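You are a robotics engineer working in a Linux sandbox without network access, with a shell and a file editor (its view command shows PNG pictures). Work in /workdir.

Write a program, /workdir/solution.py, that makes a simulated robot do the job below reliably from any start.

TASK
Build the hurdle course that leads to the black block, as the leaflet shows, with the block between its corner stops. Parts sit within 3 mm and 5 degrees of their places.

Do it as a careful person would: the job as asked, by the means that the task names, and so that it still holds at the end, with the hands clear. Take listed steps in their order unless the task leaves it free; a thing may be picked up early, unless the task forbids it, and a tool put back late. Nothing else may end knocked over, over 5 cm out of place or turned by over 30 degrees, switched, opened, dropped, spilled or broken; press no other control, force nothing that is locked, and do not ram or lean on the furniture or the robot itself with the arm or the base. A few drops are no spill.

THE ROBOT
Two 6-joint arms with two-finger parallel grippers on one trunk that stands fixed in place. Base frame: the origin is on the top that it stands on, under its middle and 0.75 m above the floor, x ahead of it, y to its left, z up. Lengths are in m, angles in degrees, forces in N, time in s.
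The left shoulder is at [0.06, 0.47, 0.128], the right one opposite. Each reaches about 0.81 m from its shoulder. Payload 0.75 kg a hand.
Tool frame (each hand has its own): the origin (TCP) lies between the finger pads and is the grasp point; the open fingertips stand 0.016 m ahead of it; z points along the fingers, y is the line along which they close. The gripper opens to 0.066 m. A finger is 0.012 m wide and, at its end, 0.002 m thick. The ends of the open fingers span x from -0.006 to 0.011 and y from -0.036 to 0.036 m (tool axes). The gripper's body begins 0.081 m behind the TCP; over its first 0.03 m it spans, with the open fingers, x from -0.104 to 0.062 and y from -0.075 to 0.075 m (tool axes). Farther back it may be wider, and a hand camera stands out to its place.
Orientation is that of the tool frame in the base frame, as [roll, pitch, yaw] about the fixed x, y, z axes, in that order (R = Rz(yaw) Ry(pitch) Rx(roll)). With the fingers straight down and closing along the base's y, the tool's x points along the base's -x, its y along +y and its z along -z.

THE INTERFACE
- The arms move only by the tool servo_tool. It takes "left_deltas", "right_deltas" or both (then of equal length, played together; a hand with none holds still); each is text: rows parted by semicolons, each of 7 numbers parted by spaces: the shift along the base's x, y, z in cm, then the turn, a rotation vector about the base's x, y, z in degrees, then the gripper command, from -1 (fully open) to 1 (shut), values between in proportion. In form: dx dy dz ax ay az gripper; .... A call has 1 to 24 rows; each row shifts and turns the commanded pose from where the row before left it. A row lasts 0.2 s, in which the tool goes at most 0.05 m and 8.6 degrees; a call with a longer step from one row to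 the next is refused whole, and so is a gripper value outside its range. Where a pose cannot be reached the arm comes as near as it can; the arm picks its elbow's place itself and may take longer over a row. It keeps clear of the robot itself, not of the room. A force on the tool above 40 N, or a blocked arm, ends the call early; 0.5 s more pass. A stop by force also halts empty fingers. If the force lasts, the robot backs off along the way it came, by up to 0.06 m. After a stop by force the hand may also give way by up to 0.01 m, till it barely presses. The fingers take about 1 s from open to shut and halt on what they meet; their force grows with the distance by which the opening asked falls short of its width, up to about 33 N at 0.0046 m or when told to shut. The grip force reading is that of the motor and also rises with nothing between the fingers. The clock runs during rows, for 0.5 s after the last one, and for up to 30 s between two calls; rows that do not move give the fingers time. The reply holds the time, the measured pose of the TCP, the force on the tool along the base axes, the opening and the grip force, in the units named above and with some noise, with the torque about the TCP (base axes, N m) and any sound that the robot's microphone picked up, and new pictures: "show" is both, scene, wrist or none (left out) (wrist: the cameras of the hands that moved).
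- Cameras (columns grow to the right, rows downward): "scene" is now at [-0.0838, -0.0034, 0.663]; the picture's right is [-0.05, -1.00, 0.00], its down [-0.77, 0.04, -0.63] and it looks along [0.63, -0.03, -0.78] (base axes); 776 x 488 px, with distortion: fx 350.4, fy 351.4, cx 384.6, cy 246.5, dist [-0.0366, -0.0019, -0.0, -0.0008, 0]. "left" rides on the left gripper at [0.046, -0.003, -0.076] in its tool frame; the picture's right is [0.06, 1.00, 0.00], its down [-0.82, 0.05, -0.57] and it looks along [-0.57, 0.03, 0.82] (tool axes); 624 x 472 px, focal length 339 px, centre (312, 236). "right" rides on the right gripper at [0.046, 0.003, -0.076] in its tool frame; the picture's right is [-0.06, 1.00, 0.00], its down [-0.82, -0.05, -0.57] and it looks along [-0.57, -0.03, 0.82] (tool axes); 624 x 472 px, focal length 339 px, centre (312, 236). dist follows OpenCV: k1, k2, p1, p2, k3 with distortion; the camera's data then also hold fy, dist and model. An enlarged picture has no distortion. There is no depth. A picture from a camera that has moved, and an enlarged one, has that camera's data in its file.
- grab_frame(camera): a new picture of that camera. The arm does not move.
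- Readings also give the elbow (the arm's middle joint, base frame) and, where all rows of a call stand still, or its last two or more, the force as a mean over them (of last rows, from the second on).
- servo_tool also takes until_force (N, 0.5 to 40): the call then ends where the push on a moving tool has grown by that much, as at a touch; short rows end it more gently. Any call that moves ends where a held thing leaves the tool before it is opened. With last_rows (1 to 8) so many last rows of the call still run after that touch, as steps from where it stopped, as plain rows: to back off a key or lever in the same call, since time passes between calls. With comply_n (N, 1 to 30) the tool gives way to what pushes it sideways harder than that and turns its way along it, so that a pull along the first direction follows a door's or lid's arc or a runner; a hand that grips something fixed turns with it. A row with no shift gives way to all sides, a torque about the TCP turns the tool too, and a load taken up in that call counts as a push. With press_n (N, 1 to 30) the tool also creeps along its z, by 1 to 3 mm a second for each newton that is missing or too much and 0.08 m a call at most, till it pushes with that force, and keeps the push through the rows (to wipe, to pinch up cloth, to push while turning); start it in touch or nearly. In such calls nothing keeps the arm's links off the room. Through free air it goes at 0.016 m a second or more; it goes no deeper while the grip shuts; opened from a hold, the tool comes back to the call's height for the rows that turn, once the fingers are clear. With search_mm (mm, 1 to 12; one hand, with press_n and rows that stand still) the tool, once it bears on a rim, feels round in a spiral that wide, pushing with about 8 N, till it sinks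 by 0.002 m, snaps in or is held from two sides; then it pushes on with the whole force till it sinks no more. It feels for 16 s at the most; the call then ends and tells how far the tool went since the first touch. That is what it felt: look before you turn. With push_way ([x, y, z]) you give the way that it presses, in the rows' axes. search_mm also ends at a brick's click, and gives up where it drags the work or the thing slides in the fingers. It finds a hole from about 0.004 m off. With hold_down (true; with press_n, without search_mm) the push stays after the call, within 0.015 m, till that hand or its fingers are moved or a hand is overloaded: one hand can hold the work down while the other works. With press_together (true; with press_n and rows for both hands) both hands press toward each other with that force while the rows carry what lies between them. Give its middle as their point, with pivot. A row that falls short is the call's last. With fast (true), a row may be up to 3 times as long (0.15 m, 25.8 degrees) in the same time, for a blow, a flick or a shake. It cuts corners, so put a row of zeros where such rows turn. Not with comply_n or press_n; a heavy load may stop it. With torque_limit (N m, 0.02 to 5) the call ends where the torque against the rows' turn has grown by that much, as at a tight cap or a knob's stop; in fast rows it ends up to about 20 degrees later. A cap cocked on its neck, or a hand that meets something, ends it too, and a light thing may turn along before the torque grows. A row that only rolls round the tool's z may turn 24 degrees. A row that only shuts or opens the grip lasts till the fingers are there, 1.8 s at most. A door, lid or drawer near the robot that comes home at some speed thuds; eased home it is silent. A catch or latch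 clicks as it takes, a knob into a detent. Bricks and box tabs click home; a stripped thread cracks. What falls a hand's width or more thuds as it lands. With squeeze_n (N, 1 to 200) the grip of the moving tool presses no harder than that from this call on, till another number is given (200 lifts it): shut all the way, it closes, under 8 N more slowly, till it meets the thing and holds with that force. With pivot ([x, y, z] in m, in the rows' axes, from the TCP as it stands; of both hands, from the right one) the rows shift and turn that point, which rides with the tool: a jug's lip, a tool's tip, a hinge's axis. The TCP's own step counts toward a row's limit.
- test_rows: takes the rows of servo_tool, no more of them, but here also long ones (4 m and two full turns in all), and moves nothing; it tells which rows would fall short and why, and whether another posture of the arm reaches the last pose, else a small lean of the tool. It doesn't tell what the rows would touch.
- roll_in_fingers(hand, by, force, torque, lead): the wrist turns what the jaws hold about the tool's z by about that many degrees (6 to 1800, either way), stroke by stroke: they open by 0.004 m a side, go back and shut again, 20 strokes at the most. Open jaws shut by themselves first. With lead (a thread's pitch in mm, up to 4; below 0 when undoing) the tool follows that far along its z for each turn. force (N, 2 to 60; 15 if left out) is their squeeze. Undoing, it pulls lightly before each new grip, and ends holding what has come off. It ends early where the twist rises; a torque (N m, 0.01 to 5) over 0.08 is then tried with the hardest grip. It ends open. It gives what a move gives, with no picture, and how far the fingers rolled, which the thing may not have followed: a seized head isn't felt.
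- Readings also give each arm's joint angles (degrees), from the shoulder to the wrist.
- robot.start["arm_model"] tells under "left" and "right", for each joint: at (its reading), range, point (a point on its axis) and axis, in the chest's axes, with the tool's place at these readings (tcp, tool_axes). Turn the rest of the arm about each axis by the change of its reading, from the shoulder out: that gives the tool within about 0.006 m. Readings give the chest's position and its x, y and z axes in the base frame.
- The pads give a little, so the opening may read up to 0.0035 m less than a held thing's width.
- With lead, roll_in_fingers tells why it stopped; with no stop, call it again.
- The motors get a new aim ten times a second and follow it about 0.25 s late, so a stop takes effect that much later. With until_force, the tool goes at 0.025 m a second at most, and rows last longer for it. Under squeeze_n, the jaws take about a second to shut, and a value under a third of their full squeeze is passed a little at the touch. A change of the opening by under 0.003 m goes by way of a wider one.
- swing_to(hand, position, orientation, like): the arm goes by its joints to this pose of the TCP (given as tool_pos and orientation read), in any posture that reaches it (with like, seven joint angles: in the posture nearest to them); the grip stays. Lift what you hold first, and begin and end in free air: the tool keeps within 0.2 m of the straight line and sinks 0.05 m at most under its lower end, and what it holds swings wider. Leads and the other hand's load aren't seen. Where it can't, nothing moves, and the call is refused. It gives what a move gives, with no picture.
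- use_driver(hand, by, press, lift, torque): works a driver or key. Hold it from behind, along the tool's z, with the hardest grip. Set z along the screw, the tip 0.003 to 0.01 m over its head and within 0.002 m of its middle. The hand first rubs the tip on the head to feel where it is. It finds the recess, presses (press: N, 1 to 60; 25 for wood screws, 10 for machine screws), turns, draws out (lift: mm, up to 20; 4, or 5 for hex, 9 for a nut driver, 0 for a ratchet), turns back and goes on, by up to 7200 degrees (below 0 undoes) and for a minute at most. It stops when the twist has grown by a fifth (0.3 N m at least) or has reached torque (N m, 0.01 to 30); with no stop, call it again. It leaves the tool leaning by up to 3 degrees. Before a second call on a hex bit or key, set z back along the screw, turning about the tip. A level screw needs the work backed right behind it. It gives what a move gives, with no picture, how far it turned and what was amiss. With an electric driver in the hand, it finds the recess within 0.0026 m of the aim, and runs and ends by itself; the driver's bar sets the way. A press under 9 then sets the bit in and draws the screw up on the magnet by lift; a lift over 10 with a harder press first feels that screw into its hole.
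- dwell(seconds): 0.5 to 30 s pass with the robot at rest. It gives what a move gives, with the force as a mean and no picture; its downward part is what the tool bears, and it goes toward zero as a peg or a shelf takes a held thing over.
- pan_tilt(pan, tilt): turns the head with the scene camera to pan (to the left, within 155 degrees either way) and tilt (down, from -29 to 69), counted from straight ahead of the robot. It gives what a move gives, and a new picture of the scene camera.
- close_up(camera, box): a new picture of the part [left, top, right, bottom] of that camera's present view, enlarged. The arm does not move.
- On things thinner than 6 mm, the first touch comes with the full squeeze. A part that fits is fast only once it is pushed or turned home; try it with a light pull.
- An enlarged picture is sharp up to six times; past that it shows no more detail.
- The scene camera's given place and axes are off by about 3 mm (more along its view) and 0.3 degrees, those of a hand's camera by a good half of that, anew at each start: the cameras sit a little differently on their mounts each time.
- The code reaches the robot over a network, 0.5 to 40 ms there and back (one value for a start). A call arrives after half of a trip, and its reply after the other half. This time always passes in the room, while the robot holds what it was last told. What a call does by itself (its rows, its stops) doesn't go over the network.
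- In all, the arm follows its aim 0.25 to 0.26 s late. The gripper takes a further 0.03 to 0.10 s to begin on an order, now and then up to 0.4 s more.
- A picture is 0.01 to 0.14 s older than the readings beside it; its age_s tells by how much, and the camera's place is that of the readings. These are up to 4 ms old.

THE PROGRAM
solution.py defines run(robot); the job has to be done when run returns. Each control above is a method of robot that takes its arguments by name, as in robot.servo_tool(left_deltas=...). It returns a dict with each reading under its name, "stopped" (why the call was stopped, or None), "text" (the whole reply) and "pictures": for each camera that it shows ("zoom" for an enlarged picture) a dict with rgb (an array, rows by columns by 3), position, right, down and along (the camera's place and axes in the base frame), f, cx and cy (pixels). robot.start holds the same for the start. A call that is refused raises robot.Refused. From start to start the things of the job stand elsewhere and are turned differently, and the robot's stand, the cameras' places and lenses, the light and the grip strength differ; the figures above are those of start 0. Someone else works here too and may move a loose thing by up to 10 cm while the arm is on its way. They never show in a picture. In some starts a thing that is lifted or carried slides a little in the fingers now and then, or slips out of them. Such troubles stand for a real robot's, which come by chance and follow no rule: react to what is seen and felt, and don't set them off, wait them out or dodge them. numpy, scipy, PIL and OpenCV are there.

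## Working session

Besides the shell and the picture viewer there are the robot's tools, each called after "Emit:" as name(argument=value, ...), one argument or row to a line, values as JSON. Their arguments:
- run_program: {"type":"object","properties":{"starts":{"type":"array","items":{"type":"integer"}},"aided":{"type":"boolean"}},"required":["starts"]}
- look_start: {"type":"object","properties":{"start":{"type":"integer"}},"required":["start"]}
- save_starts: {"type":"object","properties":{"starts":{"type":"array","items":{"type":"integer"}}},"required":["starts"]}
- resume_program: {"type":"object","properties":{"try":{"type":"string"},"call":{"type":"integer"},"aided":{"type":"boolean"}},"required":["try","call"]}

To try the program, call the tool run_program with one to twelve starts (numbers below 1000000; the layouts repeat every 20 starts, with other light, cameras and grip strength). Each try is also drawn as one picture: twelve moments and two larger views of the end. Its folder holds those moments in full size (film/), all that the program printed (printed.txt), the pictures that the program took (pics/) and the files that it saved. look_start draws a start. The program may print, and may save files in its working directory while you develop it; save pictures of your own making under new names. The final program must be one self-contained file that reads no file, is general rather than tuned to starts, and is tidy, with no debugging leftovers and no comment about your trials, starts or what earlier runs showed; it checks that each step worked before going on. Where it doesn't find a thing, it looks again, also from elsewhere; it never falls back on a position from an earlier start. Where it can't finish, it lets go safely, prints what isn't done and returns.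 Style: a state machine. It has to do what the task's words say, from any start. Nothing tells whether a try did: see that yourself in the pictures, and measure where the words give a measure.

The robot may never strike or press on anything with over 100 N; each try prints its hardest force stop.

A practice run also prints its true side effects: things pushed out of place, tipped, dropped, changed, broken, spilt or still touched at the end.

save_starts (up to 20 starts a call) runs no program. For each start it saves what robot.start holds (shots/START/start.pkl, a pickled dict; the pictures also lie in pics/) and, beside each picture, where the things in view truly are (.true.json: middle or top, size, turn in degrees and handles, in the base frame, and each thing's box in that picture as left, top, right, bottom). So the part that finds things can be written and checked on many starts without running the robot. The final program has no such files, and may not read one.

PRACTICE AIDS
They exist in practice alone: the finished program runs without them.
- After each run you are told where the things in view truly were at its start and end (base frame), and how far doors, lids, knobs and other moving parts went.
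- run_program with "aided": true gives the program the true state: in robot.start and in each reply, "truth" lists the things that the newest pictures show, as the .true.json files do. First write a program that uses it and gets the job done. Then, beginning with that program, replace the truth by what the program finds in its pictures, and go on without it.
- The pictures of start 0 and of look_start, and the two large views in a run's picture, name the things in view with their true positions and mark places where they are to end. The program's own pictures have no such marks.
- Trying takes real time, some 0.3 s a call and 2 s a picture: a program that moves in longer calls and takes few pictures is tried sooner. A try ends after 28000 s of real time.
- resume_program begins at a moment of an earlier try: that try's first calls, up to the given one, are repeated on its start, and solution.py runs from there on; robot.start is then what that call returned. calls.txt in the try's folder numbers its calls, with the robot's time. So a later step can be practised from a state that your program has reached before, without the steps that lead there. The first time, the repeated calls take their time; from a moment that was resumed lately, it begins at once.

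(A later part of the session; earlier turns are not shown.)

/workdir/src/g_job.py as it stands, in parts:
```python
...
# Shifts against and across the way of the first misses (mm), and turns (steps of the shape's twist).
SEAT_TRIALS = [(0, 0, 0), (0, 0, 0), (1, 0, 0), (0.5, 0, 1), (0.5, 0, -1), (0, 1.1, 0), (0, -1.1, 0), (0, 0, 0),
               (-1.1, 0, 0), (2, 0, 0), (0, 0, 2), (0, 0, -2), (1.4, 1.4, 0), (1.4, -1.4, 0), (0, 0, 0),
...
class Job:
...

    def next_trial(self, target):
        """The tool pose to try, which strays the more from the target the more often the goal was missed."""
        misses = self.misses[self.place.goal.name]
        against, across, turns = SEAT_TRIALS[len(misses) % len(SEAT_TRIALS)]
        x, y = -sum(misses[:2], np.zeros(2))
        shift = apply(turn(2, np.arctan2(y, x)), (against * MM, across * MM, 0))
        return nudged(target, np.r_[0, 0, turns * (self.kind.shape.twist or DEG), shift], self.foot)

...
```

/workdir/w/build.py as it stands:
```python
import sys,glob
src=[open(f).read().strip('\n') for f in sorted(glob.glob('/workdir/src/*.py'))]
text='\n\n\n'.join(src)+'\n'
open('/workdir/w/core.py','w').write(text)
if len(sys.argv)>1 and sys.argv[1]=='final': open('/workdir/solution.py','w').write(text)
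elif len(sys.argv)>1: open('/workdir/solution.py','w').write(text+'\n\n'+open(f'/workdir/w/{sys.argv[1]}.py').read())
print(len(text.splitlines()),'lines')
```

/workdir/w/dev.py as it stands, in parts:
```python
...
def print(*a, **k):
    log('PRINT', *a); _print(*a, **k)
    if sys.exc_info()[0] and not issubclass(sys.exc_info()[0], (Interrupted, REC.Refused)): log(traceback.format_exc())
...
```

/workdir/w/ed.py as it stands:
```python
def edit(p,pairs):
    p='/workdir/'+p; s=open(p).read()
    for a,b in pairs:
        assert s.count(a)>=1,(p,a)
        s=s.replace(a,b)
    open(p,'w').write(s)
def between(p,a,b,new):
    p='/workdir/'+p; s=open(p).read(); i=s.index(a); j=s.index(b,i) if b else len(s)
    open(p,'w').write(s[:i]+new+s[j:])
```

```bash
cd /workdir && sed -n 1,99p src/b_kit.py
```

```text
# ---------------------------------------------------------------- the hand, in the tool frame

OPEN = 66 * MM
FINGERTIP = 16 * MM
PAD_MIDDLE = 3 * MM
FINGER_SECTIONS = [(16, -1.5, 8.5, 2), (6, -6, 11, 6), (-45, -27, 31, 30), (-81, -30, 34, 32)]
FINGERS = {side: Solid(np.array([(x, side * y, z) for z, low, high, thickness in FINGER_SECTIONS
                                 for x in (low, high) for y in (0, thickness)]) * MM) for side in (-1, 1)}
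HAND_BODY = [block_solid((-38, -77, -115), (40, 77, -79)), block_solid((-106, -26, -142), (-30, 26, -82)),
             block_solid((38, -13, -102), (66, 13, -69)), block_solid((-42, -40, -235), (42, 40, -115))]
BODY_CLOUD = np.vstack([surface_points(solid.points, 13 * MM) for solid in HAND_BODY])
FINGER_CLOUDS = {side: np.vstack([fine[fine[:, 2] > -10 * MM], coarse[coarse[:, 2] <= -10 * MM]])
                 for side, finger in FINGERS.items()
                 for fine, coarse in [(surface_points(finger.points, 3 * MM), surface_points(finger.points, 9 * MM))]}


def hand_solids(tool, opening):
    fingers = [(finger, tool @ pose((0, side * opening / 2, 0))) for side, finger in FINGERS.items()]
    return fingers + [(solid, tool) for solid in HAND_BODY]


def finger_cloud(opening):
    return np.vstack([cloud + (0, side * opening / 2, 0) for side, cloud in FINGER_CLOUDS.items()])


# ---------------------------------------------------------------- the kit, measured in mm

PLATE_TOP = 18 * MM
PEG_LENGTH = 11 * MM
HOLDER_DEPTH = 10.7 * MM
HOLE_HALF = 6.06
START_HOLE = (0.0, 142.2)
STOP_HOLES = [(-58.95, -140.4), (58.95, -140.4), (58.95, -75.2), (-58.95, -75.2)]
BLOCK_PLACE = (0.0, -107.8)
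POST_X = 59.0
HURDLES = {'blue': (-23.8, 104.6), 'yellow': (36.2, 76.6), 'green': (96.2, 48.6)}
BAR_OVER_POST = 2.0
HOLES = [START_HOLE] + STOP_HOLES + [(side * POST_X, y) for y, _ in HURDLES.values() for side in (-1, 1)]

PEG = Solid(np.vstack([box_points((-5.73, -5.73, -10), (5.73, 5.73, 0.5)),
                       box_points((-4.73, -4.73, -11), (4.73, 4.73, -10.9))]) * MM)
PLATE = Shape('grey', [block_solid((-85, -170, 0), (85, 170, 18))])
BOARD = Shape('wood', [block_solid((-135, -135, 0), (135, 135, 8))])
RACKS = [block_solid((x - 4, -36, 8), (x + 4, 114, 17)) for x in (6, -84)]
FITTINGS = [Shape('black', [block_solid((x - 12.5, y - 12.5, 8), (x + 12.5, y + 12.5, 20)) for x, y in holders] + racks)
            for holders, racks in ((itertools.product((15, 85), (-85, 0, 85)), []),
                                   ([(88, 93.5), (88, 30), (88, -33.5), (88, -97), (-8, -97)], RACKS))]
LEAFLET = Shape('paper', [Solid(np.array([(x + t, y, z) for x, z in ((0, 0), (150, 262))
                                          for y in (-212, 212) for t in (0, 4)]) * MM)])
CARTON = Shape('wood', [block_solid((0, -180, 0), (110, 180, 64)), block_solid((0, -58, 0), (106, 58, 200))])
BOTTLE = Shape('crimson', [Solid(round_points([(0, 35), (135, 37), (200, 18), (238, 17)], 16))])


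def post_shape(colour, height):
    cheeks = [Solid(np.array([(x, side * y, height - z) for x in (-8.7, 8.7)
                              for y, z in ((8.7, 7.3), (8.7, 0.3), (6.8, 0.3), (2.2, 4.6), (2.1, 7.3))]) * MM, 0.3 * MM)
              for side in (-1, 1)]
    return Shape(colour, [PEG, block_solid((-9, -9, 0), (9, 9, height - 4.3), 0.3)] + cheeks)


def bar_shape():
    """Red and white stripes along x; the red ones' borders are marks."""
    along_x = turn(1, 90 * DEG)
    stripes = [Solid(apply(along_x, round_points([(start, 6), (start + 30, 6)], 16)), coloured=number % 2 == 0)
               for number, start in enumerate(range(-75, 75, 30))]
    ring = apply(along_x, round_points([(0, 1000)], 24))
    borders = ((-45, 1), (-15, -1), (15, 1), (45, -1))
    return Shape('red', stripes, (np.vstack([ring * 6 * MM + (x * MM, 0, 0) for x, _ in borders]),
                                  np.vstack([np.tile((way, 0.0, 0.0), (24, 1)) for _, way in borders]),
                                  np.tile(ring, (4, 1))), axis=0, twist=0.01 * DEG)


@dataclass
class Grasps:
    """Ways to hold a part: the tool in the part's frame, the width held and the way back to clear it."""
    frames: np.ndarray
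    widths: np.ndarray
    backs: np.ndarray
    costs: np.ndarray


def grasp_back(shape, tool):
    return FINGERTIP - apply(inverse(tool), shape.hull)[:, 2].min() + 22 * MM


def grasps_of(shape, grips, tilts, favourite):
    """Tool frames all round each grip: (heading of the closing line, centre, width, overreach, cost)."""
    found = []
    for heading, centre, width, overreach, cost in grips:
        for tilt in tilts:
            tool = (pose(np.array(centre) * MM) @ turn(2, heading * DEG) @ turn(1, (180 - tilt) * DEG)
                    @ pose((-PAD_MIDDLE, 0, overreach * MM - FINGERTIP)))
            solids = [entry for gap in (1, 8) for entry in hand_solids(tool, (width + gap) * MM)]
            if all(solid.depth(apply(inverse(frame), shape.cloud)).max() < (-8 * MM if solid in HAND_BODY else 0)
                   for solid, frame in solids):
                found.append((tool, width * MM, grasp_back(shape, tool),
                              cost + min(((tilt - favourite) / 30) ** 2, 2.0)))
    return Grasps(*(np.array(column) for column in zip(*found)))
```

```bash
cd /workdir && cat src/f_plan.py
```

```text
# ---------------------------------------------------------------- planning

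LIFT = 28 * MM
FINGER_GAPS = ((8 * MM, 0.0), (3.5 * MM, 0.8))
ROOM_COSTS = np.array([np.inf, 2.5, 1.0, 0.1, 0.0])
REGRASP_COST = 4.0
SHUT = -4 * MM
DROOP = 1.3 * DEG
JOINT_SPARE = np.array([5, 5, 12, 8, 8, 12]) * DEG


def backed(tools, distances):
    """Tool poses drawn back along their fingers."""
    result = np.array(tools)
    result[..., :3, 3] -= result[..., :3, 2] * np.asarray(distances)[..., None]
    return result


def rate(arm, grasps, frames, relief, wanted=None):
    """What each grasp costs on a part at each pose (inf where the arm can't do it), and how wide to open."""
    tools = (frames[None] @ grasps.frames[:, None]).reshape(-1, 4, 4)
    grasp = np.repeat(np.arange(len(grasps.frames)), len(frames))
    costs, openings = np.full(len(tools), np.inf), np.zeros(len(tools))
    left = np.flatnonzero((tools[:, 2, 2] < -np.cos(70 * DEG)) & (abs(tools[:, 2, 1]) < np.sin(42 * DEG))
                          & (True if wanted is None else wanted[grasp]))
    stations = np.stack([backed(tools[left], grasps.backs[grasp[left]] * share) for share in (0, 0.3, 0.65, 1)]
                        + [shifted(tools[left], LIFT * UP)])
    joints = arm.solve(stations)
    able = within_limits(joints).all(0) & (abs(joints - joints[0]) < 50 * DEG).all((0, 2))
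    spare = np.minimum(joints - JOINT_LOW, JOINT_HIGH - joints).min(0)
    costs_near_limits = np.zeros(len(tools))
    costs_near_limits[left] = 3 * np.maximum(0, 1 - spare / JOINT_SPARE).sum(1)
    left, stations, joints = left[able], stations[:4, able], joints[0, able]
    room = np.minimum(relief.room(stations[0], BODY_CLOUD), relief.room_of(arm.forearm_points(joints)))
    left, stations, joints, room = left[room > 0], stations[:, room > 0], joints[room > 0], room[room > 0]
    room = np.minimum(room, relief.room(stations[3], BODY_CLOUD))
    posture = (0.6 * (np.arccos(-tools[left, 2, 2].clip(-1)) / (30 * DEG)) ** 2 + 0.6 * (tools[left, 2, 1] / 0.35) ** 2
               + np.maximum(0, 35 * DEG - joints[:, 4]) / (20 * DEG) + 0.2 * (joints[:, 5] / np.pi) ** 2
               + costs_near_limits[left] + 6 * arm.crowding(tools[left]))
    for width in np.unique(grasps.widths[grasp[left]]):
        mine = grasps.widths[grasp[left]] == width
        least = np.minimum(room[mine], relief.room(stations[0, mine], finger_cloud(width)))
        for gap, gap_cost in FINGER_GAPS:
            opening = min(width + 2 * gap, OPEN)
            rooms = [least] + [relief.room(station[mine], finger_cloud(opening)) for station in stations]
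            cost = posture[mine] + gap_cost + ROOM_COSTS[np.searchsorted(Relief.MARGINS, np.min(rooms, 0))]
            better = left[mine][cost < costs[left[mine]]]
            openings[better], costs[left[mine]] = opening, np.minimum(cost, costs[left[mine]])
    return costs.reshape(-1, len(frames)), openings.reshape(-1, len(frames))


def taking_cost(arms, kind, frame, relief):
    """The cost of the best grasp on a part at a pose (inf where there is none)."""
    frames = frame @ np.array(kind.symmetries)
    return min((rate(arm, kind.grasps, frames, relief)[0].min(1) + kind.grasps.costs).min() for arm in arms)


@dataclass(eq=False)
class Place:
    """Where a part may be let go, with the cost of doing so and of all that has to follow."""
    frame: np.ndarray
    cost: float
    goal: Goal = None
    settled: np.ndarray = None


@dataclass(eq=False)
class Move:
    """A part, the arm and the grasp to take it with, and the places to which it may go."""
    cost: float
    part: Part
    arm: Arm
    tool: np.ndarray
    grasp: int
    opening: float
    places: list


def free_spots(world, relief, part):
    """Flat, empty spots of the table, some between the arms and some near the part."""
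    step = 5
    levels = cv2.dilate(relief.heights, np.ones((step, step), np.uint8))[::step, ::step]
    heights = levels.astype(np.float32) * Relief.LEVEL
    points = np.dstack([(np.indices(heights.shape).transpose(1, 2, 0) * step * MM + Relief.CORNER), heights])

    def disc(radius):
        return cv2.getStructuringElement(cv2.MORPH_ELLIPSE, (2 * int(radius / MM / step) + 1,) * 2)

    footprint = disc(part.kind.shape.size + 10 * MM)
    flat = (cv2.dilate(heights, footprint) - cv2.erode(heights, footprint) < MM) & (heights < PLATE_TOP + MM)
    points, crowding = points[flat], (cv2.dilate(heights, disc(0.1)) - heights)[flat]
    table = np.vstack([apply(frame, solid.points) for solid, frame in world.floors] + list(SHOULDERS.values()))
    sides = ConvexHull(table[:, :2]).equations
    holes = apply(world.plate, np.array([(*hole, 0) for hole in HOLES]) * MM)[:, :2]
    usable = (points[:, :2] @ sides[:, :2].T + sides[:, 2]).max(1) < -0.03
    usable &= np.linalg.norm(points[:, None, :2] - holes, axis=2).min(1) > part.kind.shape.size + 8 * MM
    points, crowding = points[usable], crowding[usable]
    reaches = np.linalg.norm(points[:, None, :2] - np.array(list(SHOULDERS.values()))[:, :2], axis=2)
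    for_both = reaches.max(1)
    for_one = abs(reaches.min(1) - 0.38) + 0.3 * np.linalg.norm(points - part.centre, axis=1)
    spots = []
    for count, remoteness in ((6, for_both), (4, for_one)):
        for _ in range(count):
            badness = remoteness + crowding.clip(0.02, 0.15)
            for spot in spots:
                badness[np.linalg.norm(points - spot, axis=1) < 0.06] = np.inf
            if len(badness) and np.isfinite(badness.min()):
                spots.append(points[badness.argmin()])
    return spots


def waystations(world, relief, part, arms):
    """Spots and poses in which a part can be put down on its way, priced by the cheapest way on from there."""
    kind, places = part.kind, []
    ends = [Place(goal.frame, 0.0, goal) for goal in world.goals if goal.kind is kind and not world.part_in(goal)]
    ends = [end for end in ends if end.goal.step == ends[0].goal.step]
    symmetries = np.array(kind.symmetries)
    spots, yaws = free_spots(world, relief, part), np.arange(0, 360, 30 if kind in (STOP, BAR) else 45) * DEG
    for spot, yaw, (released, settled, cost) in itertools.product(spots, yaws, kind.set_downs):
        frames = [turn(2, yaw) @ upright_turn(up) for up in (released, settled)]
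        frames = [shifted(frame, spot - (*apply(frame, kind.shape.centre)[:2], kind.shape.lowest(frame)))
                  for frame in frames]
        if not any(abs(place.frame @ symmetries - frames[0]).max((1, 2)).min() < 1e-6 for place in places[-40:]):
            places.append(Place(frames[0], cost + REGRASP_COST, None, frames[1]))
    put, take = {}, {}
    for arm in arms:
        for table, frames in ((put, [place.frame for place in places]), (take, [place.settled for place in places])):
            for frame in frames:
                key = (arm.side, frame.tobytes())
                table[key] = put[key] if key in put else rate(arm, kind.grasps, frame @ symmetries, relief)[0].min(1)
    direct = {arm: place_costs(arm, kind, kind.grasps, ends, relief).min(0, initial=np.inf) for arm in arms}
    onward = np.full(len(places), np.inf)
    for _ in range(3):
        after = {arm: np.min([direct[arm]] + [put[arm.side, place.frame.tobytes()] + place.cost + later
                                              for place, later in zip(places, onward)], 0) for arm in arms}
        onward = np.array([min((take[arm.side, place.settled.tobytes()] + after[arm]).min() for arm in arms)
                           for place in places])
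    return [Place(place.frame, place.cost + later, None, place.settled)
            for place, later in zip(places, onward) if np.isfinite(later)]


def place_costs(arm, kind, grasps, places, relief, wanted=None):
    """The cost of going on by each place (rows) with each grasp (columns)."""
    rows = [rate(arm, grasps, place.frame @ np.array(kind.symmetries), relief, wanted)[0].min(1) + place.cost
            + grasps.costs * (1.0 if place.goal else 0.3) for place in places]
    return np.array(rows).reshape(len(places), len(grasps.costs))


def cheapest_move(part, arms, places, relief, aversion):
    """The best way to take a part so that it can go to one of the places, or None."""
    kind, moves = part.kind, []
    frames = part.frame @ np.array(kind.symmetries)
    for arm in arms:
        costs, openings = rate(arm, kind.grasps, frames, relief)
        costs += aversion(arm, frames[None] @ kind.grasps.frames[:, None])
        wanted = np.isfinite(costs).any(1)
        if wanted.any():
            onward = place_costs(arm, kind, kind.grasps, places, relief, wanted)
            costs += onward.min(0)[:, None]
            grasp, twin = np.unravel_index(costs.argmin(), costs.shape)
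            best = [places[k] for k in np.argsort(onward.min(1))[:40] if not places[k].goal]
            moves.append(Move(costs[grasp, twin], part, arm, frames[twin] @ kind.grasps.frames[grasp], grasp,
                              openings[grasp, twin], [place for place in places if place.goal] + best))
    return min((move for move in moves if np.isfinite(move.cost)), key=lambda move: move.cost, default=None)


def plan(world, arms, parts, goals, aversion):
    """The cheapest move of one of the parts toward a free goal, by way of a regrasp where that is better."""
    blockers = {goal: [part for part in world.loose_parts() if gap_between(part, Part(goal.kind, goal.frame)) < 3 * MM]
                for goal in goals}
    ends = {part: [Place(goal.frame, 0.0, goal) for goal in goals if set(blockers[goal]) <= {part}] for part in parts}
    reliefs = {part: world.relief(without=part) for part in parts if ends[part]}
    moves = [cheapest_move(part, arms, ends[part], relief, aversion) for part, relief in reliefs.items()]
    if not any(move and move.cost < 7 for move in moves):
        moves += [cheapest_move(part, arms, ends[part] + waystations(world, relief, part, arms), relief, aversion)
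                  for part, relief in reliefs.items() if np.isfinite(taking_cost(arms, part.kind, part.frame, relief))]
    return min(filter(None, moves), key=lambda move: move.cost, default=None)


def plan_clearing(world, arms, goals, aversion):
    """A move that takes away a loose part which keeps the hands from the goals or their parts, or None."""
    parts = world.loose_parts([goals[0].kind])
    wanted = parts + [Part(goal.kind, goal.frame) for goal in goals]
    gaps = {part: min(gap_between(part, other) for other in wanted)
            for part in world.loose_parts() if part not in parts}
    cleared = copy.copy(world)
    for part in sorted((part for part in gaps if gaps[part] < 0.1), key=gaps.get):
        cleared.parts = [other for other in cleared.parts if other is not part]
        if plan(cleared, arms, parts, goals, aversion):
            relief = world.relief(without=part)
            places = [place for place in waystations(world, relief, part, arms)
                      if all(gap_between(Part(part.kind, place.settled), other) > 0.06 for other in wanted)]
            return cheapest_move(part, arms, places, relief, aversion) if places else None
    return None


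@dataclass(eq=False)
class Shove:
    """A part, and the arm and the tool poses between which its shut fingers push it."""
    cost: float
    part: Part
    arm: Arm
    start: np.ndarray
    end: np.ndarray


def shoving_poses(points):
    """Tool poses with the shut fingertips low behind points that are to be pushed along x."""
    tools, spots, rear = [], [], points[points[:, 0] < points[:, 0].min() + 20 * MM]
    for yaw, lean, roll in itertools.product(range(0, 360, 45), range(-45, 46, 15), (0, -20, 20)):
        tool = turn(2, yaw * DEG) @ turn(1, (180 - lean) * DEG) @ turn(0, roll * DEG)
        tip = (*apply(tool, (PAD_MIDDLE, 0, FINGERTIP))[:2], apply(tool, finger_cloud(0))[:, 2].min())
        tools.append(shifted(tool, np.negative(tip)))
    for share, gap, height in itertools.product((0, -0.3, 0.3), (7, 13, 19), (2.5, 5.5)):
        y = rear[:, 1].mean() + share * np.ptp(rear[:, 1])
        behind = points[abs(points[:, 1] - y) < 5 * MM, 0].min(initial=0) - gap * MM
        spots.append((pose((behind, y, height * MM)), 5 * abs(share) + gap / 20 + height / 5))
    found = [(spot @ tool, SHUT, 50 * MM, cost) for spot, cost in spots for tool in tools]
    return Grasps(*(np.array(column) for column in zip(*found)))


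def plan_shove(world, arms, part):
    """The best push that takes a part from where no hand fits round it to where one does, or None.
    The part may graze what stands beside its way, as that only steers it."""
    kind, shoves = part.kind, []
    relief, crowded = world.relief(without=part), world.relief()
    points = apply(part.frame, kind.shape.cloud)
    longest = np.linalg.eigh(np.cov(points[:, :2].T))[1][:, 1]
    base = pose((*part.centre[:2], points[:, 2].min().clip(0))) @ turn(2, np.arctan2(longest[1], longest[0]))
    for heading, skew in itertools.product(range(0, 360, 90), (0, -7, 7)):
        track = base @ turn(2, (heading + skew) * DEG)
        body = apply(inverse(track), points)
        poses = shoving_poses(body)
        starts = {arm: rate(arm, poses, track[None], crowded)[0][:, 0] + poses.costs for arm in arms}
        for distance in (0.025, 0.05, 0.09):
            way = np.array([track @ pose((x, 0, 0)) for x in np.linspace(0.012, distance, 6)])
            grazes, blocked = (relief.room(shifted(way, 3 * MM * UP), body * (1, width, 1)).min() == 0
                               for width in (1, 0.1))
            strays = np.linalg.norm(way[[0, -1], :3, 3] - world.plate[:3, 3], axis=1)
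            if blocked or strays[1] > max(strays[0], 0.4):
                continue
            taking = taking_cost(arms, kind, way[-1] @ inverse(track) @ part.frame, relief)
            for arm, costs in starts.items():
                costs = costs + rate(arm, poses, way, relief, costs < costs.min() + 4)[0].max(1)
                start = track @ poses.frames[costs.argmin()]
                slack = cKDTree(points).query(apply(start, finger_cloud(0)))[0].min()
                cost = costs.min() + taking + distance / 0.05 + 3 * grazes + abs(skew) / 7
                shoves.append(Shove(cost, part, arm, start, shifted(start, (distance + slack) * track[:3, 0])))
    return min((shove for shove in shoves if np.isfinite(shove.cost)), key=lambda shove: shove.cost, default=None)


def rising(arm, joints, height):
    """Joint angles that raise the tool straight to a height, drawing in where the arm is too short."""
    tool = tool_of(joints)
    rises = np.linspace(0, max(height - arm.tools_at(joints)[2, 3], 1e-4), 12)
    tools = np.repeat(tool[None], len(rises), 0)
    wrists = tool[:3, 3] - HAND * tool[:3, 2] + rises[:, None] * UP
    reach = max(REACH, np.linalg.norm(wrists[0]))
    spans = np.sqrt((reach ** 2 - wrists[:, 2] ** 2).clip(1e-4))
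    wrists[:, :2] *= np.minimum(1, spans / np.hypot(*wrists[:, :2].T))[:, None]
    tools[:, :3, 3] = wrists + HAND * tool[:3, 2]
    path = np.unwrap(np.vstack([joints, joints_of(tools)]), axis=0)[1:]
    return np.clip(path, np.minimum(JOINT_LOW, joints), np.maximum(JOINT_HIGH, joints))


def find_path(arm, end, cloud, relief):
    """Legs of joint angles up, across and down to end, as low as keeps the cloud well clear
    even if the arm droops on the way; or None."""
    def rooms(joints, droop=0.0):
        tools = arm.tools_at(joints + (0, droop, 0, 0, 0, 0))
        return np.minimum(relief.room(tools, cloud), relief.room_of(arm.forearm_points(joints)))

    start = arm.joints
    heights = arm.tools_at(np.array([start, end]))[:, 2, 3]
    for height in np.arange(heights.min(), 0.46, 0.015):
        up, down = rising(arm, start, height), rising(arm, end, height)
        across = np.vstack([up[-1], subdivided([up[-1], down[-1]], 12 * MM, 3 * DEG)])
        if all(rooms(across, droop).min() == Relief.MARGINS[-1] for droop in (DROOP, 0.0)):
            if all(room.min() >= min(room[0], 6 * MM) for room in (rooms(up), rooms(down))):
                return [leg for leg, needed in ((up, height > heights[0] + MM), (down[-1], True),
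                                                (down[::-1], height > heights[1] + MM)) if needed]
    return None
```

```bash
cd /workdir && ls runs/029_start144/film | head -14 && python - <<'E'
import glob, cv2, numpy as np
out=[]
for d in sorted(glob.glob('runs/0*_start*')):
    f=sorted(glob.glob(d+'/film/*.png')+glob.glob(d+'/film/*.jpg'))
    if len(f)<12: continue
    def cen(p):
        im=cv2.imread(p).astype(float); b,g,r=im[...,0],im[...,1],im[...,2]
        m=((r>1.9*g)&(r>1.9*b)&(r>70)&(abs(g-b)<0.15*r)).astype('u1'); m=cv2.morphologyEx(m,cv2.MORPH_OPEN,np.ones((9,9),'u1'))
        n,l,s,c=cv2.connectedComponentsWithStats(m)
        if n<2: return None
        k=1+s[1:,4].argmax(); return c[k],s[k,4]
    a,b=cen(f[1]),cen(f[11])
    if a is None or b is None: out.append((d[5:],None)); continue
    out.append((d[5:],round(float(np.linalg.norm(a[0]-b[0])),1)))
print(len(out),[o for o in out if o[1] is None or o[1]>2])
E
```

```text
00_0s.png
01_32s.png
02_96s.png
03_140s.png
04_228s.png
05_341s.png
06_489s.png
07_593s.png
08_679s.png
09_778s.png
10_898s.png
11_992s.png
81 [('006_start10', 73.3), ('006_start18', 22.0), ('006_start6', 44.6), ('006_start9', 20.2), ('007_start22', 43.8), ('007_start24', 44.2), ('007_start29', 73.1), ('007_start30', 10.1), ('007_start34', 34.0), ('007_start37', 22.8), ('007_start38', 35.3), ('007_start39', 54.1), ('017_start68', 26.6), ('021_start77', 5.4), ('023_start112', 5.5), ('024_start121', 5.3), ('029_start141', 5.7)]
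```

```bash
cd /workdir && python - <<'E'
import glob, cv2, numpy as np
rows=[]
for d in ['029_start141','017_start68','007_start29','006_start10']:
    f=sorted(glob.glob('runs/'+d+'/film/*.png'))
    rows.append(np.hstack([cv2.resize(cv2.imread(f[k]),(388,244),interpolation=cv2.INTER_AREA) for k in (1,3,11)]))
cv2.imwrite('w/bottle.png',np.vstack(rows))
E
```

```text
(no output)
```

View /workdir/w/bottle.png

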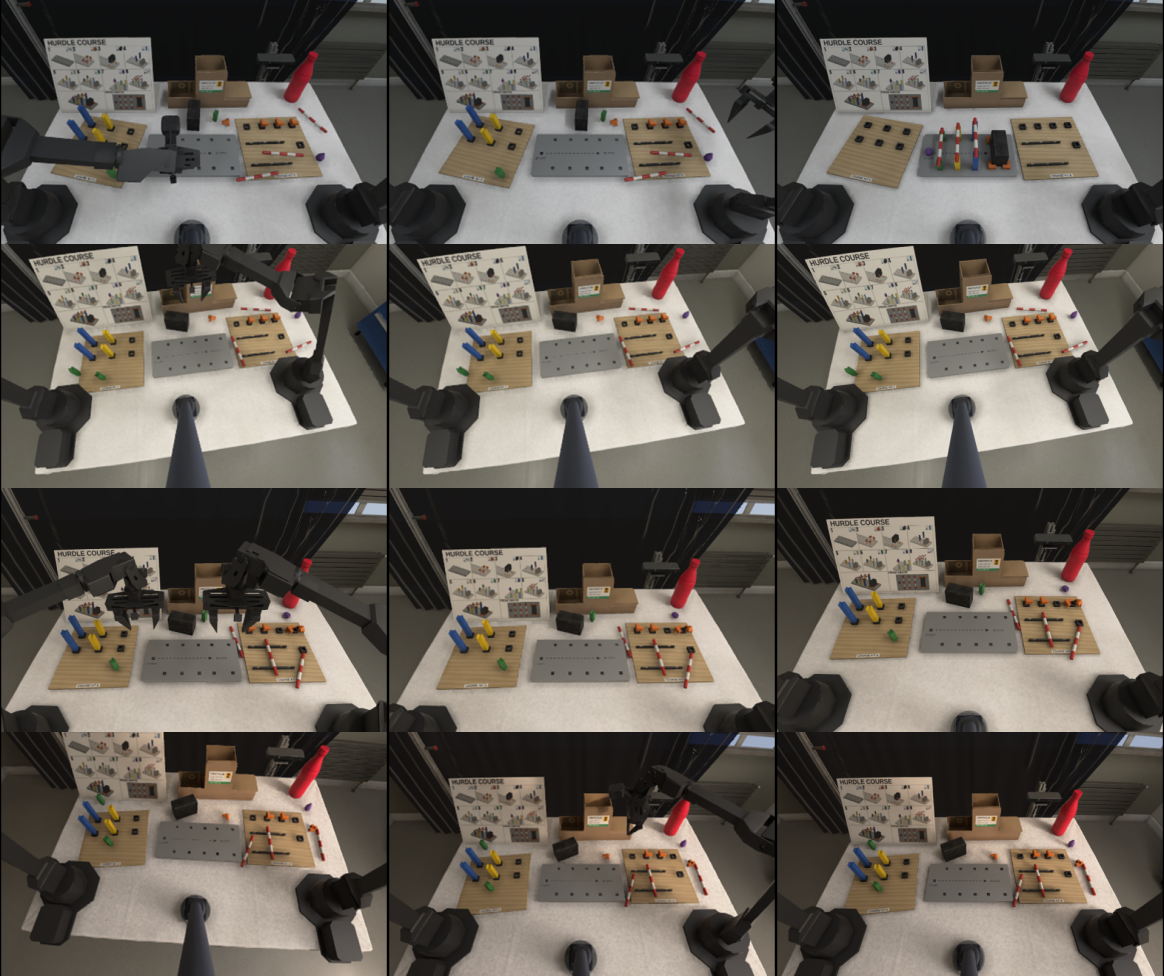

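```bash
cd /workdir && sed -i 's/SEAT_TRIALS/SEAT_OFFSETS/g; s/next_trial/next_aim/g' src/g_job.py && python - <<'E'
import sys
sys.path.insert(0,'/workdir/w')
from ed import *
edit('src/g_job.py',[
("""SEAT_OFFSETS = [(0, 0, 0), (0, 0, 0), (1, 0, 0), (0.5, 0, 1), (0.5, 0, -1), (0, 1.1, 0), (0, -1.1, 0), (0, 0, 0),
               (-1.1, 0, 0), (2, 0, 0), (0, 0, 2), (0, 0, -2), (1.4, 1.4, 0), (1.4, -1.4, 0), (0, 0, 0),
               (-1.4, 1.4, 0), (-1.4, -1.4, 0)]""",
"""SEAT_OFFSETS = [(0, 0, 0), (0, 0, 0), (1, 0, 0), (0.5, 0, 1), (0.5, 0, -1), (0, 1.1, 0), (0, -1.1, 0), (0, 0, 0),
                (-1.1, 0, 0), (2, 0, 0), (0, 0, 2), (0, 0, -2), (1.4, 1.4, 0), (1.4, -1.4, 0), (0, 0, 0),
                (-1.4, 1.4, 0), (-1.4, -1.4, 0)]"""),
])
E
python w/build.py final && awk 'length>120' solution.py | wc -l && grep -n -i -E "trial|pickle|json|debug|truth|open\(" solution.py | wc -l && python - <<'E'
import ast, re
src=open('/workdir/solution.py').read(); tree=ast.parse(src)
names=[n.name for n in ast.walk(tree) if isinstance(n,(ast.FunctionDef,ast.ClassDef))]
names+=[t.id for n in tree.body if isinstance(n,ast.Assign) for tt in n.targets for t in ast.walk(tt) if isinstance(t,ast.Name)]
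names+=[a.asname or a.name for n in tree.body if isinstance(n,(ast.Import,ast.ImportFrom)) for a in n.names]
print('used once only:',[n for n in sorted(set(names)) if len(re.findall(r'\b'+n+r'\b',src))<2])
E
md5sum solution.py; cp solution.py w/final_a.py
```

```text
2374 lines
0
0
used once only: ['calibrate', 'choose', 'examine', 'finish', 'inspect', 'recover', 'release', 'seat', 'set_up', 'verify']
707348320057d2a1bc37218c818c1a8e  solution.py
```

Emit:
run_program(
  starts=[146,147,148,149,150,151,152,153,154,155,156,157],
)

```text
start 146: the program ran to its end; ended at 1624 s after 863 calls; force stops 0; side effects: none; picture: runs/030_start146/film.png
truly, at the start (base frame, m): corner stop middle [0.418, -0.293, 0.023], turned -90.0 degrees; corner stop middle [0.418, -0.356, 0.023], turned -90.0 degrees; corner stop middle [0.42, -0.504, 0.018], turned -15.0 degrees; corner stop middle [0.494, -0.598, 0.007], turned 78.0 degrees; block middle [0.436, -0.123, 0.038], turned -163.0 degrees; hurdle post middle [0.411, 0.365, 0.067], turned -94.0 degrees; hurdle post middle [0.341, 0.37, 0.067], turned -94.0 degrees; striped bar middle [0.285, -0.285, 0.02], turned -90.0 degrees; hurdle post middle [0.404, 0.28, 0.053], turned -94.0 degrees; hurdle post middle [0.335, 0.285, 0.053], turned -94.0 degrees; striped bar middle [0.263, -0.446, 0.014], turned 93.0 degrees; hurdle post middle [0.333, 0.327, 0.038], turned -132.0 degrees; hurdle post middle [0.443, 0.19, 0.038], turned 24.0 degrees; striped bar middle [0.285, -0.395, 0.02], turned -90.0 degrees; start cone middle [0.342, -0.57, 0.023], turned 100.0 degrees; course plate middle [0.28, -0.05, 0.009], turned -90.0 degrees
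truly, at the end (base frame, m): corner stop middle [0.229, -0.183, 0.021], turned 0.0 degrees; corner stop middle [0.229, -0.133, 0.021], turned -90.0 degrees; corner stop middle [0.331, -0.133, 0.021], turned 178.0 degrees; block middle [0.28, -0.157, 0.056], turned 90.0 degrees; hurdle post middle [0.221, -0.074, 0.065], turned -90.0 degrees; hurdle post middle [0.339, -0.074, 0.065], turned -90.0 degrees; striped bar middle [0.28, -0.074, 0.124], turned -90.0 degrees; hurdle post middle [0.339, -0.014, 0.051], turned -90.0 degrees; hurdle post middle [0.221, -0.014, 0.051], turned -90.0 degrees; striped bar middle [0.281, 0.046, 0.068], turned 90.0 degrees; hurdle post middle [0.339, 0.046, 0.037], turned 90.0 degrees; hurdle post middle [0.221, 0.046, 0.037], turned -90.0 degrees; striped bar middle [0.28, -0.014, 0.096], turned -90.0 degrees; start cone middle [0.28, 0.092, 0.03], turned -180.0 degrees
truly, parts that move: cardboard flap turns from 0 (shut) to 150 (open) degrees: -0 at the start, -0 to -0 on the way, -0 at the end
Seat was interrupted: stopped in row 7 (right hand): the held thing left the tool; the commanded pose is now the measured one

start 147: the simulator could not run this start; take another

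start 148: the program ran to its end; ended at 1402 s after 751 calls; force stops 0; side effects: none; picture: runs/030_start148/film.png
truly, at the start (base frame, m): corner stop middle [0.413, -0.175, 0.007], turned -79.0 degrees; corner stop middle [0.368, -0.356, 0.023], turned -90.0 degrees; corner stop middle [0.368, -0.42, 0.023], turned -90.0 degrees; corner stop middle [0.368, -0.483, 0.023], turned -90.0 degrees; block middle [0.394, -0.007, 0.038], turned -18.0 degrees; hurdle post middle [0.34, 0.376, 0.067], turned -91.0 degrees; hurdle post middle [0.27, 0.377, 0.067], turned -91.0 degrees; striped bar middle [0.218, -0.255, 0.014], turned -83.0 degrees; hurdle post middle [0.339, 0.291, 0.053], turned -91.0 degrees; hurdle post middle [0.269, 0.292, 0.053], turned -91.0 degrees; striped bar middle [0.202, -0.538, 0.012], turned 15.0 degrees; hurdle post middle [0.167, 0.32, 0.038], turned 158.0 degrees; hurdle post middle [0.202, 0.425, 0.038], turned 121.0 degrees; striped bar middle [0.442, -0.409, 0.006], turned 169.0 degrees; start cone middle [0.371, -0.599, 0.023], turned -21.0 degrees; course plate middle [0.23, -0.05, 0.009], turned -90.0 degrees
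truly, at the end (base frame, m): corner stop middle [0.179, -0.134, 0.021], turned -89.0 degrees; corner stop middle [0.281, -0.134, 0.021], turned -179.0 degrees; corner stop middle [0.179, -0.183, 0.021], turned 0.0 degrees; block middle [0.231, -0.159, 0.056], turned -90.0 degrees; hurdle post middle [0.289, -0.074, 0.065], turned -90.0 degrees; hurdle post middle [0.171, -0.074, 0.065], turned -90.0 degrees; striped bar middle [0.231, 0.046, 0.068], turned -90.0 degrees; hurdle post middle [0.289, -0.014, 0.051], turned -90.0 degrees; hurdle post middle [0.171, -0.014, 0.051], turned -90.0 degrees; striped bar middle [0.231, -0.074, 0.124], turned 90.0 degrees; hurdle post middle [0.171, 0.046, 0.037], turned 90.0 degrees; hurdle post middle [0.289, 0.046, 0.037], turned -90.0 degrees; striped bar middle [0.23, -0.014, 0.096], turned 90.0 degrees; start cone middle [0.23, 0.092, 0.03], turned 91.0 degrees
truly, parts that move: cardboard flap turns from 0 (shut) to 150 (open) degrees: -0 at the start, -0 to -0 on the way, -0 at the end
The corner stop 4 does not sit right.

start 149: the program ran to its end; ended at 1356 s after 696 calls; force stops 0; side effects: none; picture: runs/030_start149/film.png
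truly, at the start (base frame, m): corner stop middle [0.468, -0.243, 0.023], turned -90.0 degrees; corner stop middle [0.468, -0.306, 0.023], turned -90.0 degrees; corner stop middle [0.456, -0.407, 0.022], turned -165.0 degrees; corner stop middle [0.46, -0.447, 0.018], turned 41.0 degrees; block middle [0.485, 0.04, 0.038], turned 163.0 degrees; hurdle post middle [0.439, 0.446, 0.067], turned -87.0 degrees; hurdle post middle [0.369, 0.443, 0.067], turned -87.0 degrees; striped bar middle [0.414, -0.176, 0.006], turned -80.0 degrees; hurdle post middle [0.443, 0.361, 0.053], turned -87.0 degrees; hurdle post middle [0.373, 0.358, 0.053], turned -87.0 degrees; striped bar middle [0.335, -0.291, 0.02], turned -90.0 degrees; hurdle post middle [0.292, 0.269, 0.038], turned -35.0 degrees; hurdle post middle [0.526, -0.053, 0.03], turned 52.0 degrees; striped bar middle [0.282, -0.385, 0.014], turned -119.0 degrees; start cone middle [0.551, -0.424, 0.013], turned 94.0 degrees; course plate middle [0.33, 0.0, 0.009], turned -90.0 degrees
truly, at the end (base frame, m): corner stop middle [0.381, -0.083, 0.021], turned 180.0 degrees; corner stop middle [0.279, -0.133, 0.021], turned 1.0 degrees; corner stop middle [0.279, -0.083, 0.021], turned -90.0 degrees; block middle [0.33, -0.109, 0.056], turned -90.0 degrees; hurdle post middle [0.389, -0.024, 0.065], turned -90.0 degrees; hurdle post middle [0.271, -0.024, 0.065], turned -90.0 degrees; striped bar middle [0.329, -0.024, 0.124], turned 90.0 degrees; hurdle post middle [0.389, 0.036, 0.051], turned -90.0 degrees; hurdle post middle [0.271, 0.036, 0.051], turned -90.0 degrees; striped bar middle [0.33, 0.096, 0.068], turned -90.0 degrees; hurdle post middle [0.271, 0.096, 0.037], turned -90.0 degrees; hurdle post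 middle [0.389, 0.096, 0.037], turned 90.0 degrees; striped bar middle [0.329, 0.036, 0.096], turned 90.0 degrees; start cone middle [0.33, 0.142, 0.03], turned -89.0 degrees
truly, parts that move: cardboard flap turns from 0 (shut) to 150 (open) degrees: -0 at the start, -0 to -0 on the way, -0 at the end

start 150: the program did not end by itself; ended at 88 s after 56 calls; force stops 0; side effects: none; picture: runs/030_start150/film.png
truly, at the start (base frame, m): corner stop middle [0.41, -0.117, 0.007], turned 85.0 degrees; corner stop middle [0.418, -0.306, 0.023], turned -90.0 degrees; corner stop middle [0.418, -0.37, 0.023], turned -90.0 degrees; block middle [0.431, 0.069, 0.038], turned 27.0 degrees; hurdle post middle [0.359, 0.448, 0.067], turned -84.0 degrees; hurdle post middle [0.289, 0.44, 0.067], turned -84.0 degrees; striped bar middle [0.244, -0.197, 0.014], turned 68.0 degrees; hurdle post middle [0.368, 0.364, 0.053], turned -84.0 degrees; hurdle post middle [0.298, 0.356, 0.053], turned -84.0 degrees; striped bar middle [0.285, -0.29, 0.02], turned -90.0 degrees; hurdle post middle [0.46, 0.459, 0.03], turned -9.0 degrees; hurdle post middle [0.239, 0.356, 0.038], turned -22.0 degrees; striped bar middle [0.297, -0.512, 0.006], turned -94.0 degrees; course plate middle [0.28, 0.0, 0.009], turned -90.0 degrees; course parts board middle [0.283, 0.354, 0.01], turned -84.0 degrees; cardboard obstacle middle [0.569, -0.07, 0.1], turned -88.0 degrees
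truly, at the end (base frame, m): corner stop middle [0.376, -0.492, 0.014], turned 101.0 degrees; block middle [0.431, 0.069, 0.038], turned 27.0 degrees; hurdle post middle [0.359, 0.448, 0.067], turned -84.0 degrees; hurdle post middle [0.289, 0.44, 0.067], turned -84.0 degrees; striped bar middle [0.244, -0.197, 0.014], turned 68.0 degrees; hurdle post middle [0.368, 0.364, 0.053], turned -84.0 degrees; hurdle post middle [0.298, 0.356, 0.053], turned -84.0 degrees; striped bar middle [0.285, -0.29, 0.02], turned -90.0 degrees; hurdle post middle [0.46, 0.459, 0.03], turned -9.0 degrees; hurdle post middle [0.239, 0.356, 0.038], turned -22.0 degrees; striped bar middle [0.297, -0.512, 0.006], turned -94.0 degrees; start cone middle [0.482, -0.496, 0.023], turned 105.0 degrees; course plate middle [0.28, 0.0, 0.009], turned -90.0 degrees; cardboard obstacle middle [0.569, -0.07, 0.1], turned -88.0 degrees; course parts board middle [0.325, -0.33, 0.01], turned -90.0 degrees; cardboard flap middle [0.571, -0.193, 0.064], turned to -0.0 degrees (shut 0.0, open 150.0)
truly, parts that move: cardboard flap turns from 0 (shut) to 150 (open) degrees: -0 at the start, -0 to -0 on the way, -0 at the end; right table drawer slides from 0 (shut) to 330 (open) mm: 0 at the start, 0 to 0 on the way, 0 at the end

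start 151: the simulator could not run this start; take another

start 152: the simulator could not run this start; take another

start 153: the simulator could not run this start; take another

start 154: the program ran to its end; ended at 1421 s after 764 calls; force stops 0; side effects: none; picture: runs/030_start154/film.png
truly, at the start (base frame, m): corner stop middle [0.418, -0.193, 0.023], turned -90.0 degrees; corner stop middle [0.418, -0.256, 0.023], turned -90.0 degrees; corner stop middle [0.418, -0.32, 0.023], turned -90.0 degrees; corner stop middle [0.393, -0.401, 0.018], turned 80.0 degrees; block middle [0.441, -0.038, 0.038], turned -92.0 degrees; hurdle post middle [0.38, 0.466, 0.067], turned -92.0 degrees; hurdle post middle [0.31, 0.468, 0.067], turned -92.0 degrees; striped bar middle [0.516, -0.285, 0.006], turned 137.0 degrees; hurdle post middle [0.378, 0.381, 0.053], turned -92.0 degrees; hurdle post middle [0.308, 0.383, 0.053], turned -92.0 degrees; striped bar middle [0.212, -0.254, 0.014], turned -177.0 degrees; hurdle post middle [0.247, 0.441, 0.038], turned 152.0 degrees; hurdle post middle [0.431, 0.039, 0.03], turned -35.0 degrees; striped bar middle [0.231, -0.424, 0.013], turned 36.0 degrees; start cone middle [0.48, -0.381, 0.023], turned -35.0 degrees; course plate middle [0.28, 0.05, 0.009], turned -90.0 degrees
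truly, at the end (base frame, m): corner stop middle [0.229, -0.033, 0.021], turned -89.0 degrees; corner stop middle [0.331, -0.034, 0.021], turned -180.0 degrees; corner stop middle [0.229, -0.082, 0.021], turned 1.0 degrees; corner stop middle [0.331, -0.083, 0.021], turned 91.0 degrees; block middle [0.28, -0.058, 0.056], turned 90.0 degrees; hurdle post middle [0.339, 0.026, 0.065], turned -90.0 degrees; hurdle post middle [0.221, 0.026, 0.065], turned -90.0 degrees; striped bar middle [0.281, 0.146, 0.068], turned 90.0 degrees; hurdle post middle [0.339, 0.086, 0.051], turned -90.0 degrees; hurdle post middle [0.221, 0.086, 0.051], turned -90.0 degrees; striped bar middle [0.282, 0.026, 0.124], turned 90.0 degrees; hurdle post middle [0.221, 0.146, 0.037], turned 90.0 degrees; hurdle post middle [0.339, 0.146, 0.037], turned -90.0 degrees; striped bar middle [0.281, 0.086, 0.096], turned 90.0 degrees; start cone middle [0.28, 0.192, 0.03], turned 180.0 degrees
truly, parts that move: cardboard flap turns from 0 (shut) to 150 (open) degrees: -0 at the start, -0 to -0 on the way, -0 at the end

start 155: the simulator could not run this start; take another

start 156: the simulator could not run this start; take another

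start 157: the simulator could not run this start; take another
```

```bash
cd /workdir && df -h /workdir /tmp | cat; free -m; nproc; du -sh runs w shots 2>/dev/null; ls -d runs/030*; for d in runs/030*; do echo "$d: $(du -sh $d | cut -f1) $(ls $d | tr '\n' ' ')"; done; echo; cat runs/030_start150/printed.txt | tail; tail -5 runs/030_start150/calls.txt | cut -c1-200; ps aux --sort=-%mem | head -8 | cut -c1-180; cat /sys/fs/cgroup/memory.max /sys/fs/cgroup/memory.events 2>/dev/null
```

```text
Filesystem      Size  Used Avail Use% Mounted on
/dev/vda        252G   28G   54G  34% /
/dev/vda        252G   28G   54G  34% /
               total        used        free      shared  buff/cache   available
Mem:            3984         340        3680          13         175        3644
Swap:              0           0           0
2
26G	runs
24M	w
82M	shots
runs/030_start146
runs/030_start147
runs/030_start148
runs/030_start149
runs/030_start150
runs/030_start151
runs/030_start152
runs/030_start153
runs/030_start154
runs/030_start155
runs/030_start156
runs/030_start157
runs/030_start146: 143M calls.txt film film.png pics printed.txt solution.py 
runs/030_start147: 14M pics printed.txt solution.py 
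runs/030_start148: 161M calls.txt film film.png pics printed.txt solution.py 
runs/030_start149: 130M calls.txt film film.png pics printed.txt solution.py 
runs/030_start150: 24M calls.txt film film.png pics printed.txt solution.py 
runs/030_start151: 14M pics printed.txt solution.py 
runs/030_start152: 16M pics printed.txt solution.py 
runs/030_start153: 13M pics printed.txt solution.py 
runs/030_start154: 137M calls.txt film film.png pics printed.txt solution.py 
runs/030_start155: 15M pics printed.txt solution.py 
runs/030_start156: 16M pics printed.txt solution.py 
runs/030_start157: 15M pics printed.txt solution.py 

52 73.7 s servo_tool
53 77.8 s servo_tool
54 83.5 s servo_tool
55 87.8 s servo_tool
56 87.8 s grab_frame
USER       PID %CPU %MEM    VSZ   RSS TTY      STAT START   TIME COMMAND
root         1  0.8  0.3  67420 14816 ?        S<Ll Dec23   6:02 /process_api --firecracker-init --addr 0.0.0.0:2024 --max-ws-buffer-size 32768 --block-local-connections --log-vsoc
agent     8700  0.0  0.1   7112  4228 ?        R    07:47   0:00 ps aux --sort=-%mem
agent     8614  0.0  0.0   6232  3452 ?        S    07:47   0:00 bash /dev/fd/3
agent      444  0.0  0.0   6232  3436 ?        Ss   Dec23   0:01 bash /dev/fd/3
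agent     8702  0.0  0.0   7696  3420 ?        S    07:47   0:00 cut -c1-180
agent     8615  3.7  0.0   5972  3224 ?        S    07:47   0:00 bash /dev/fd/3
```

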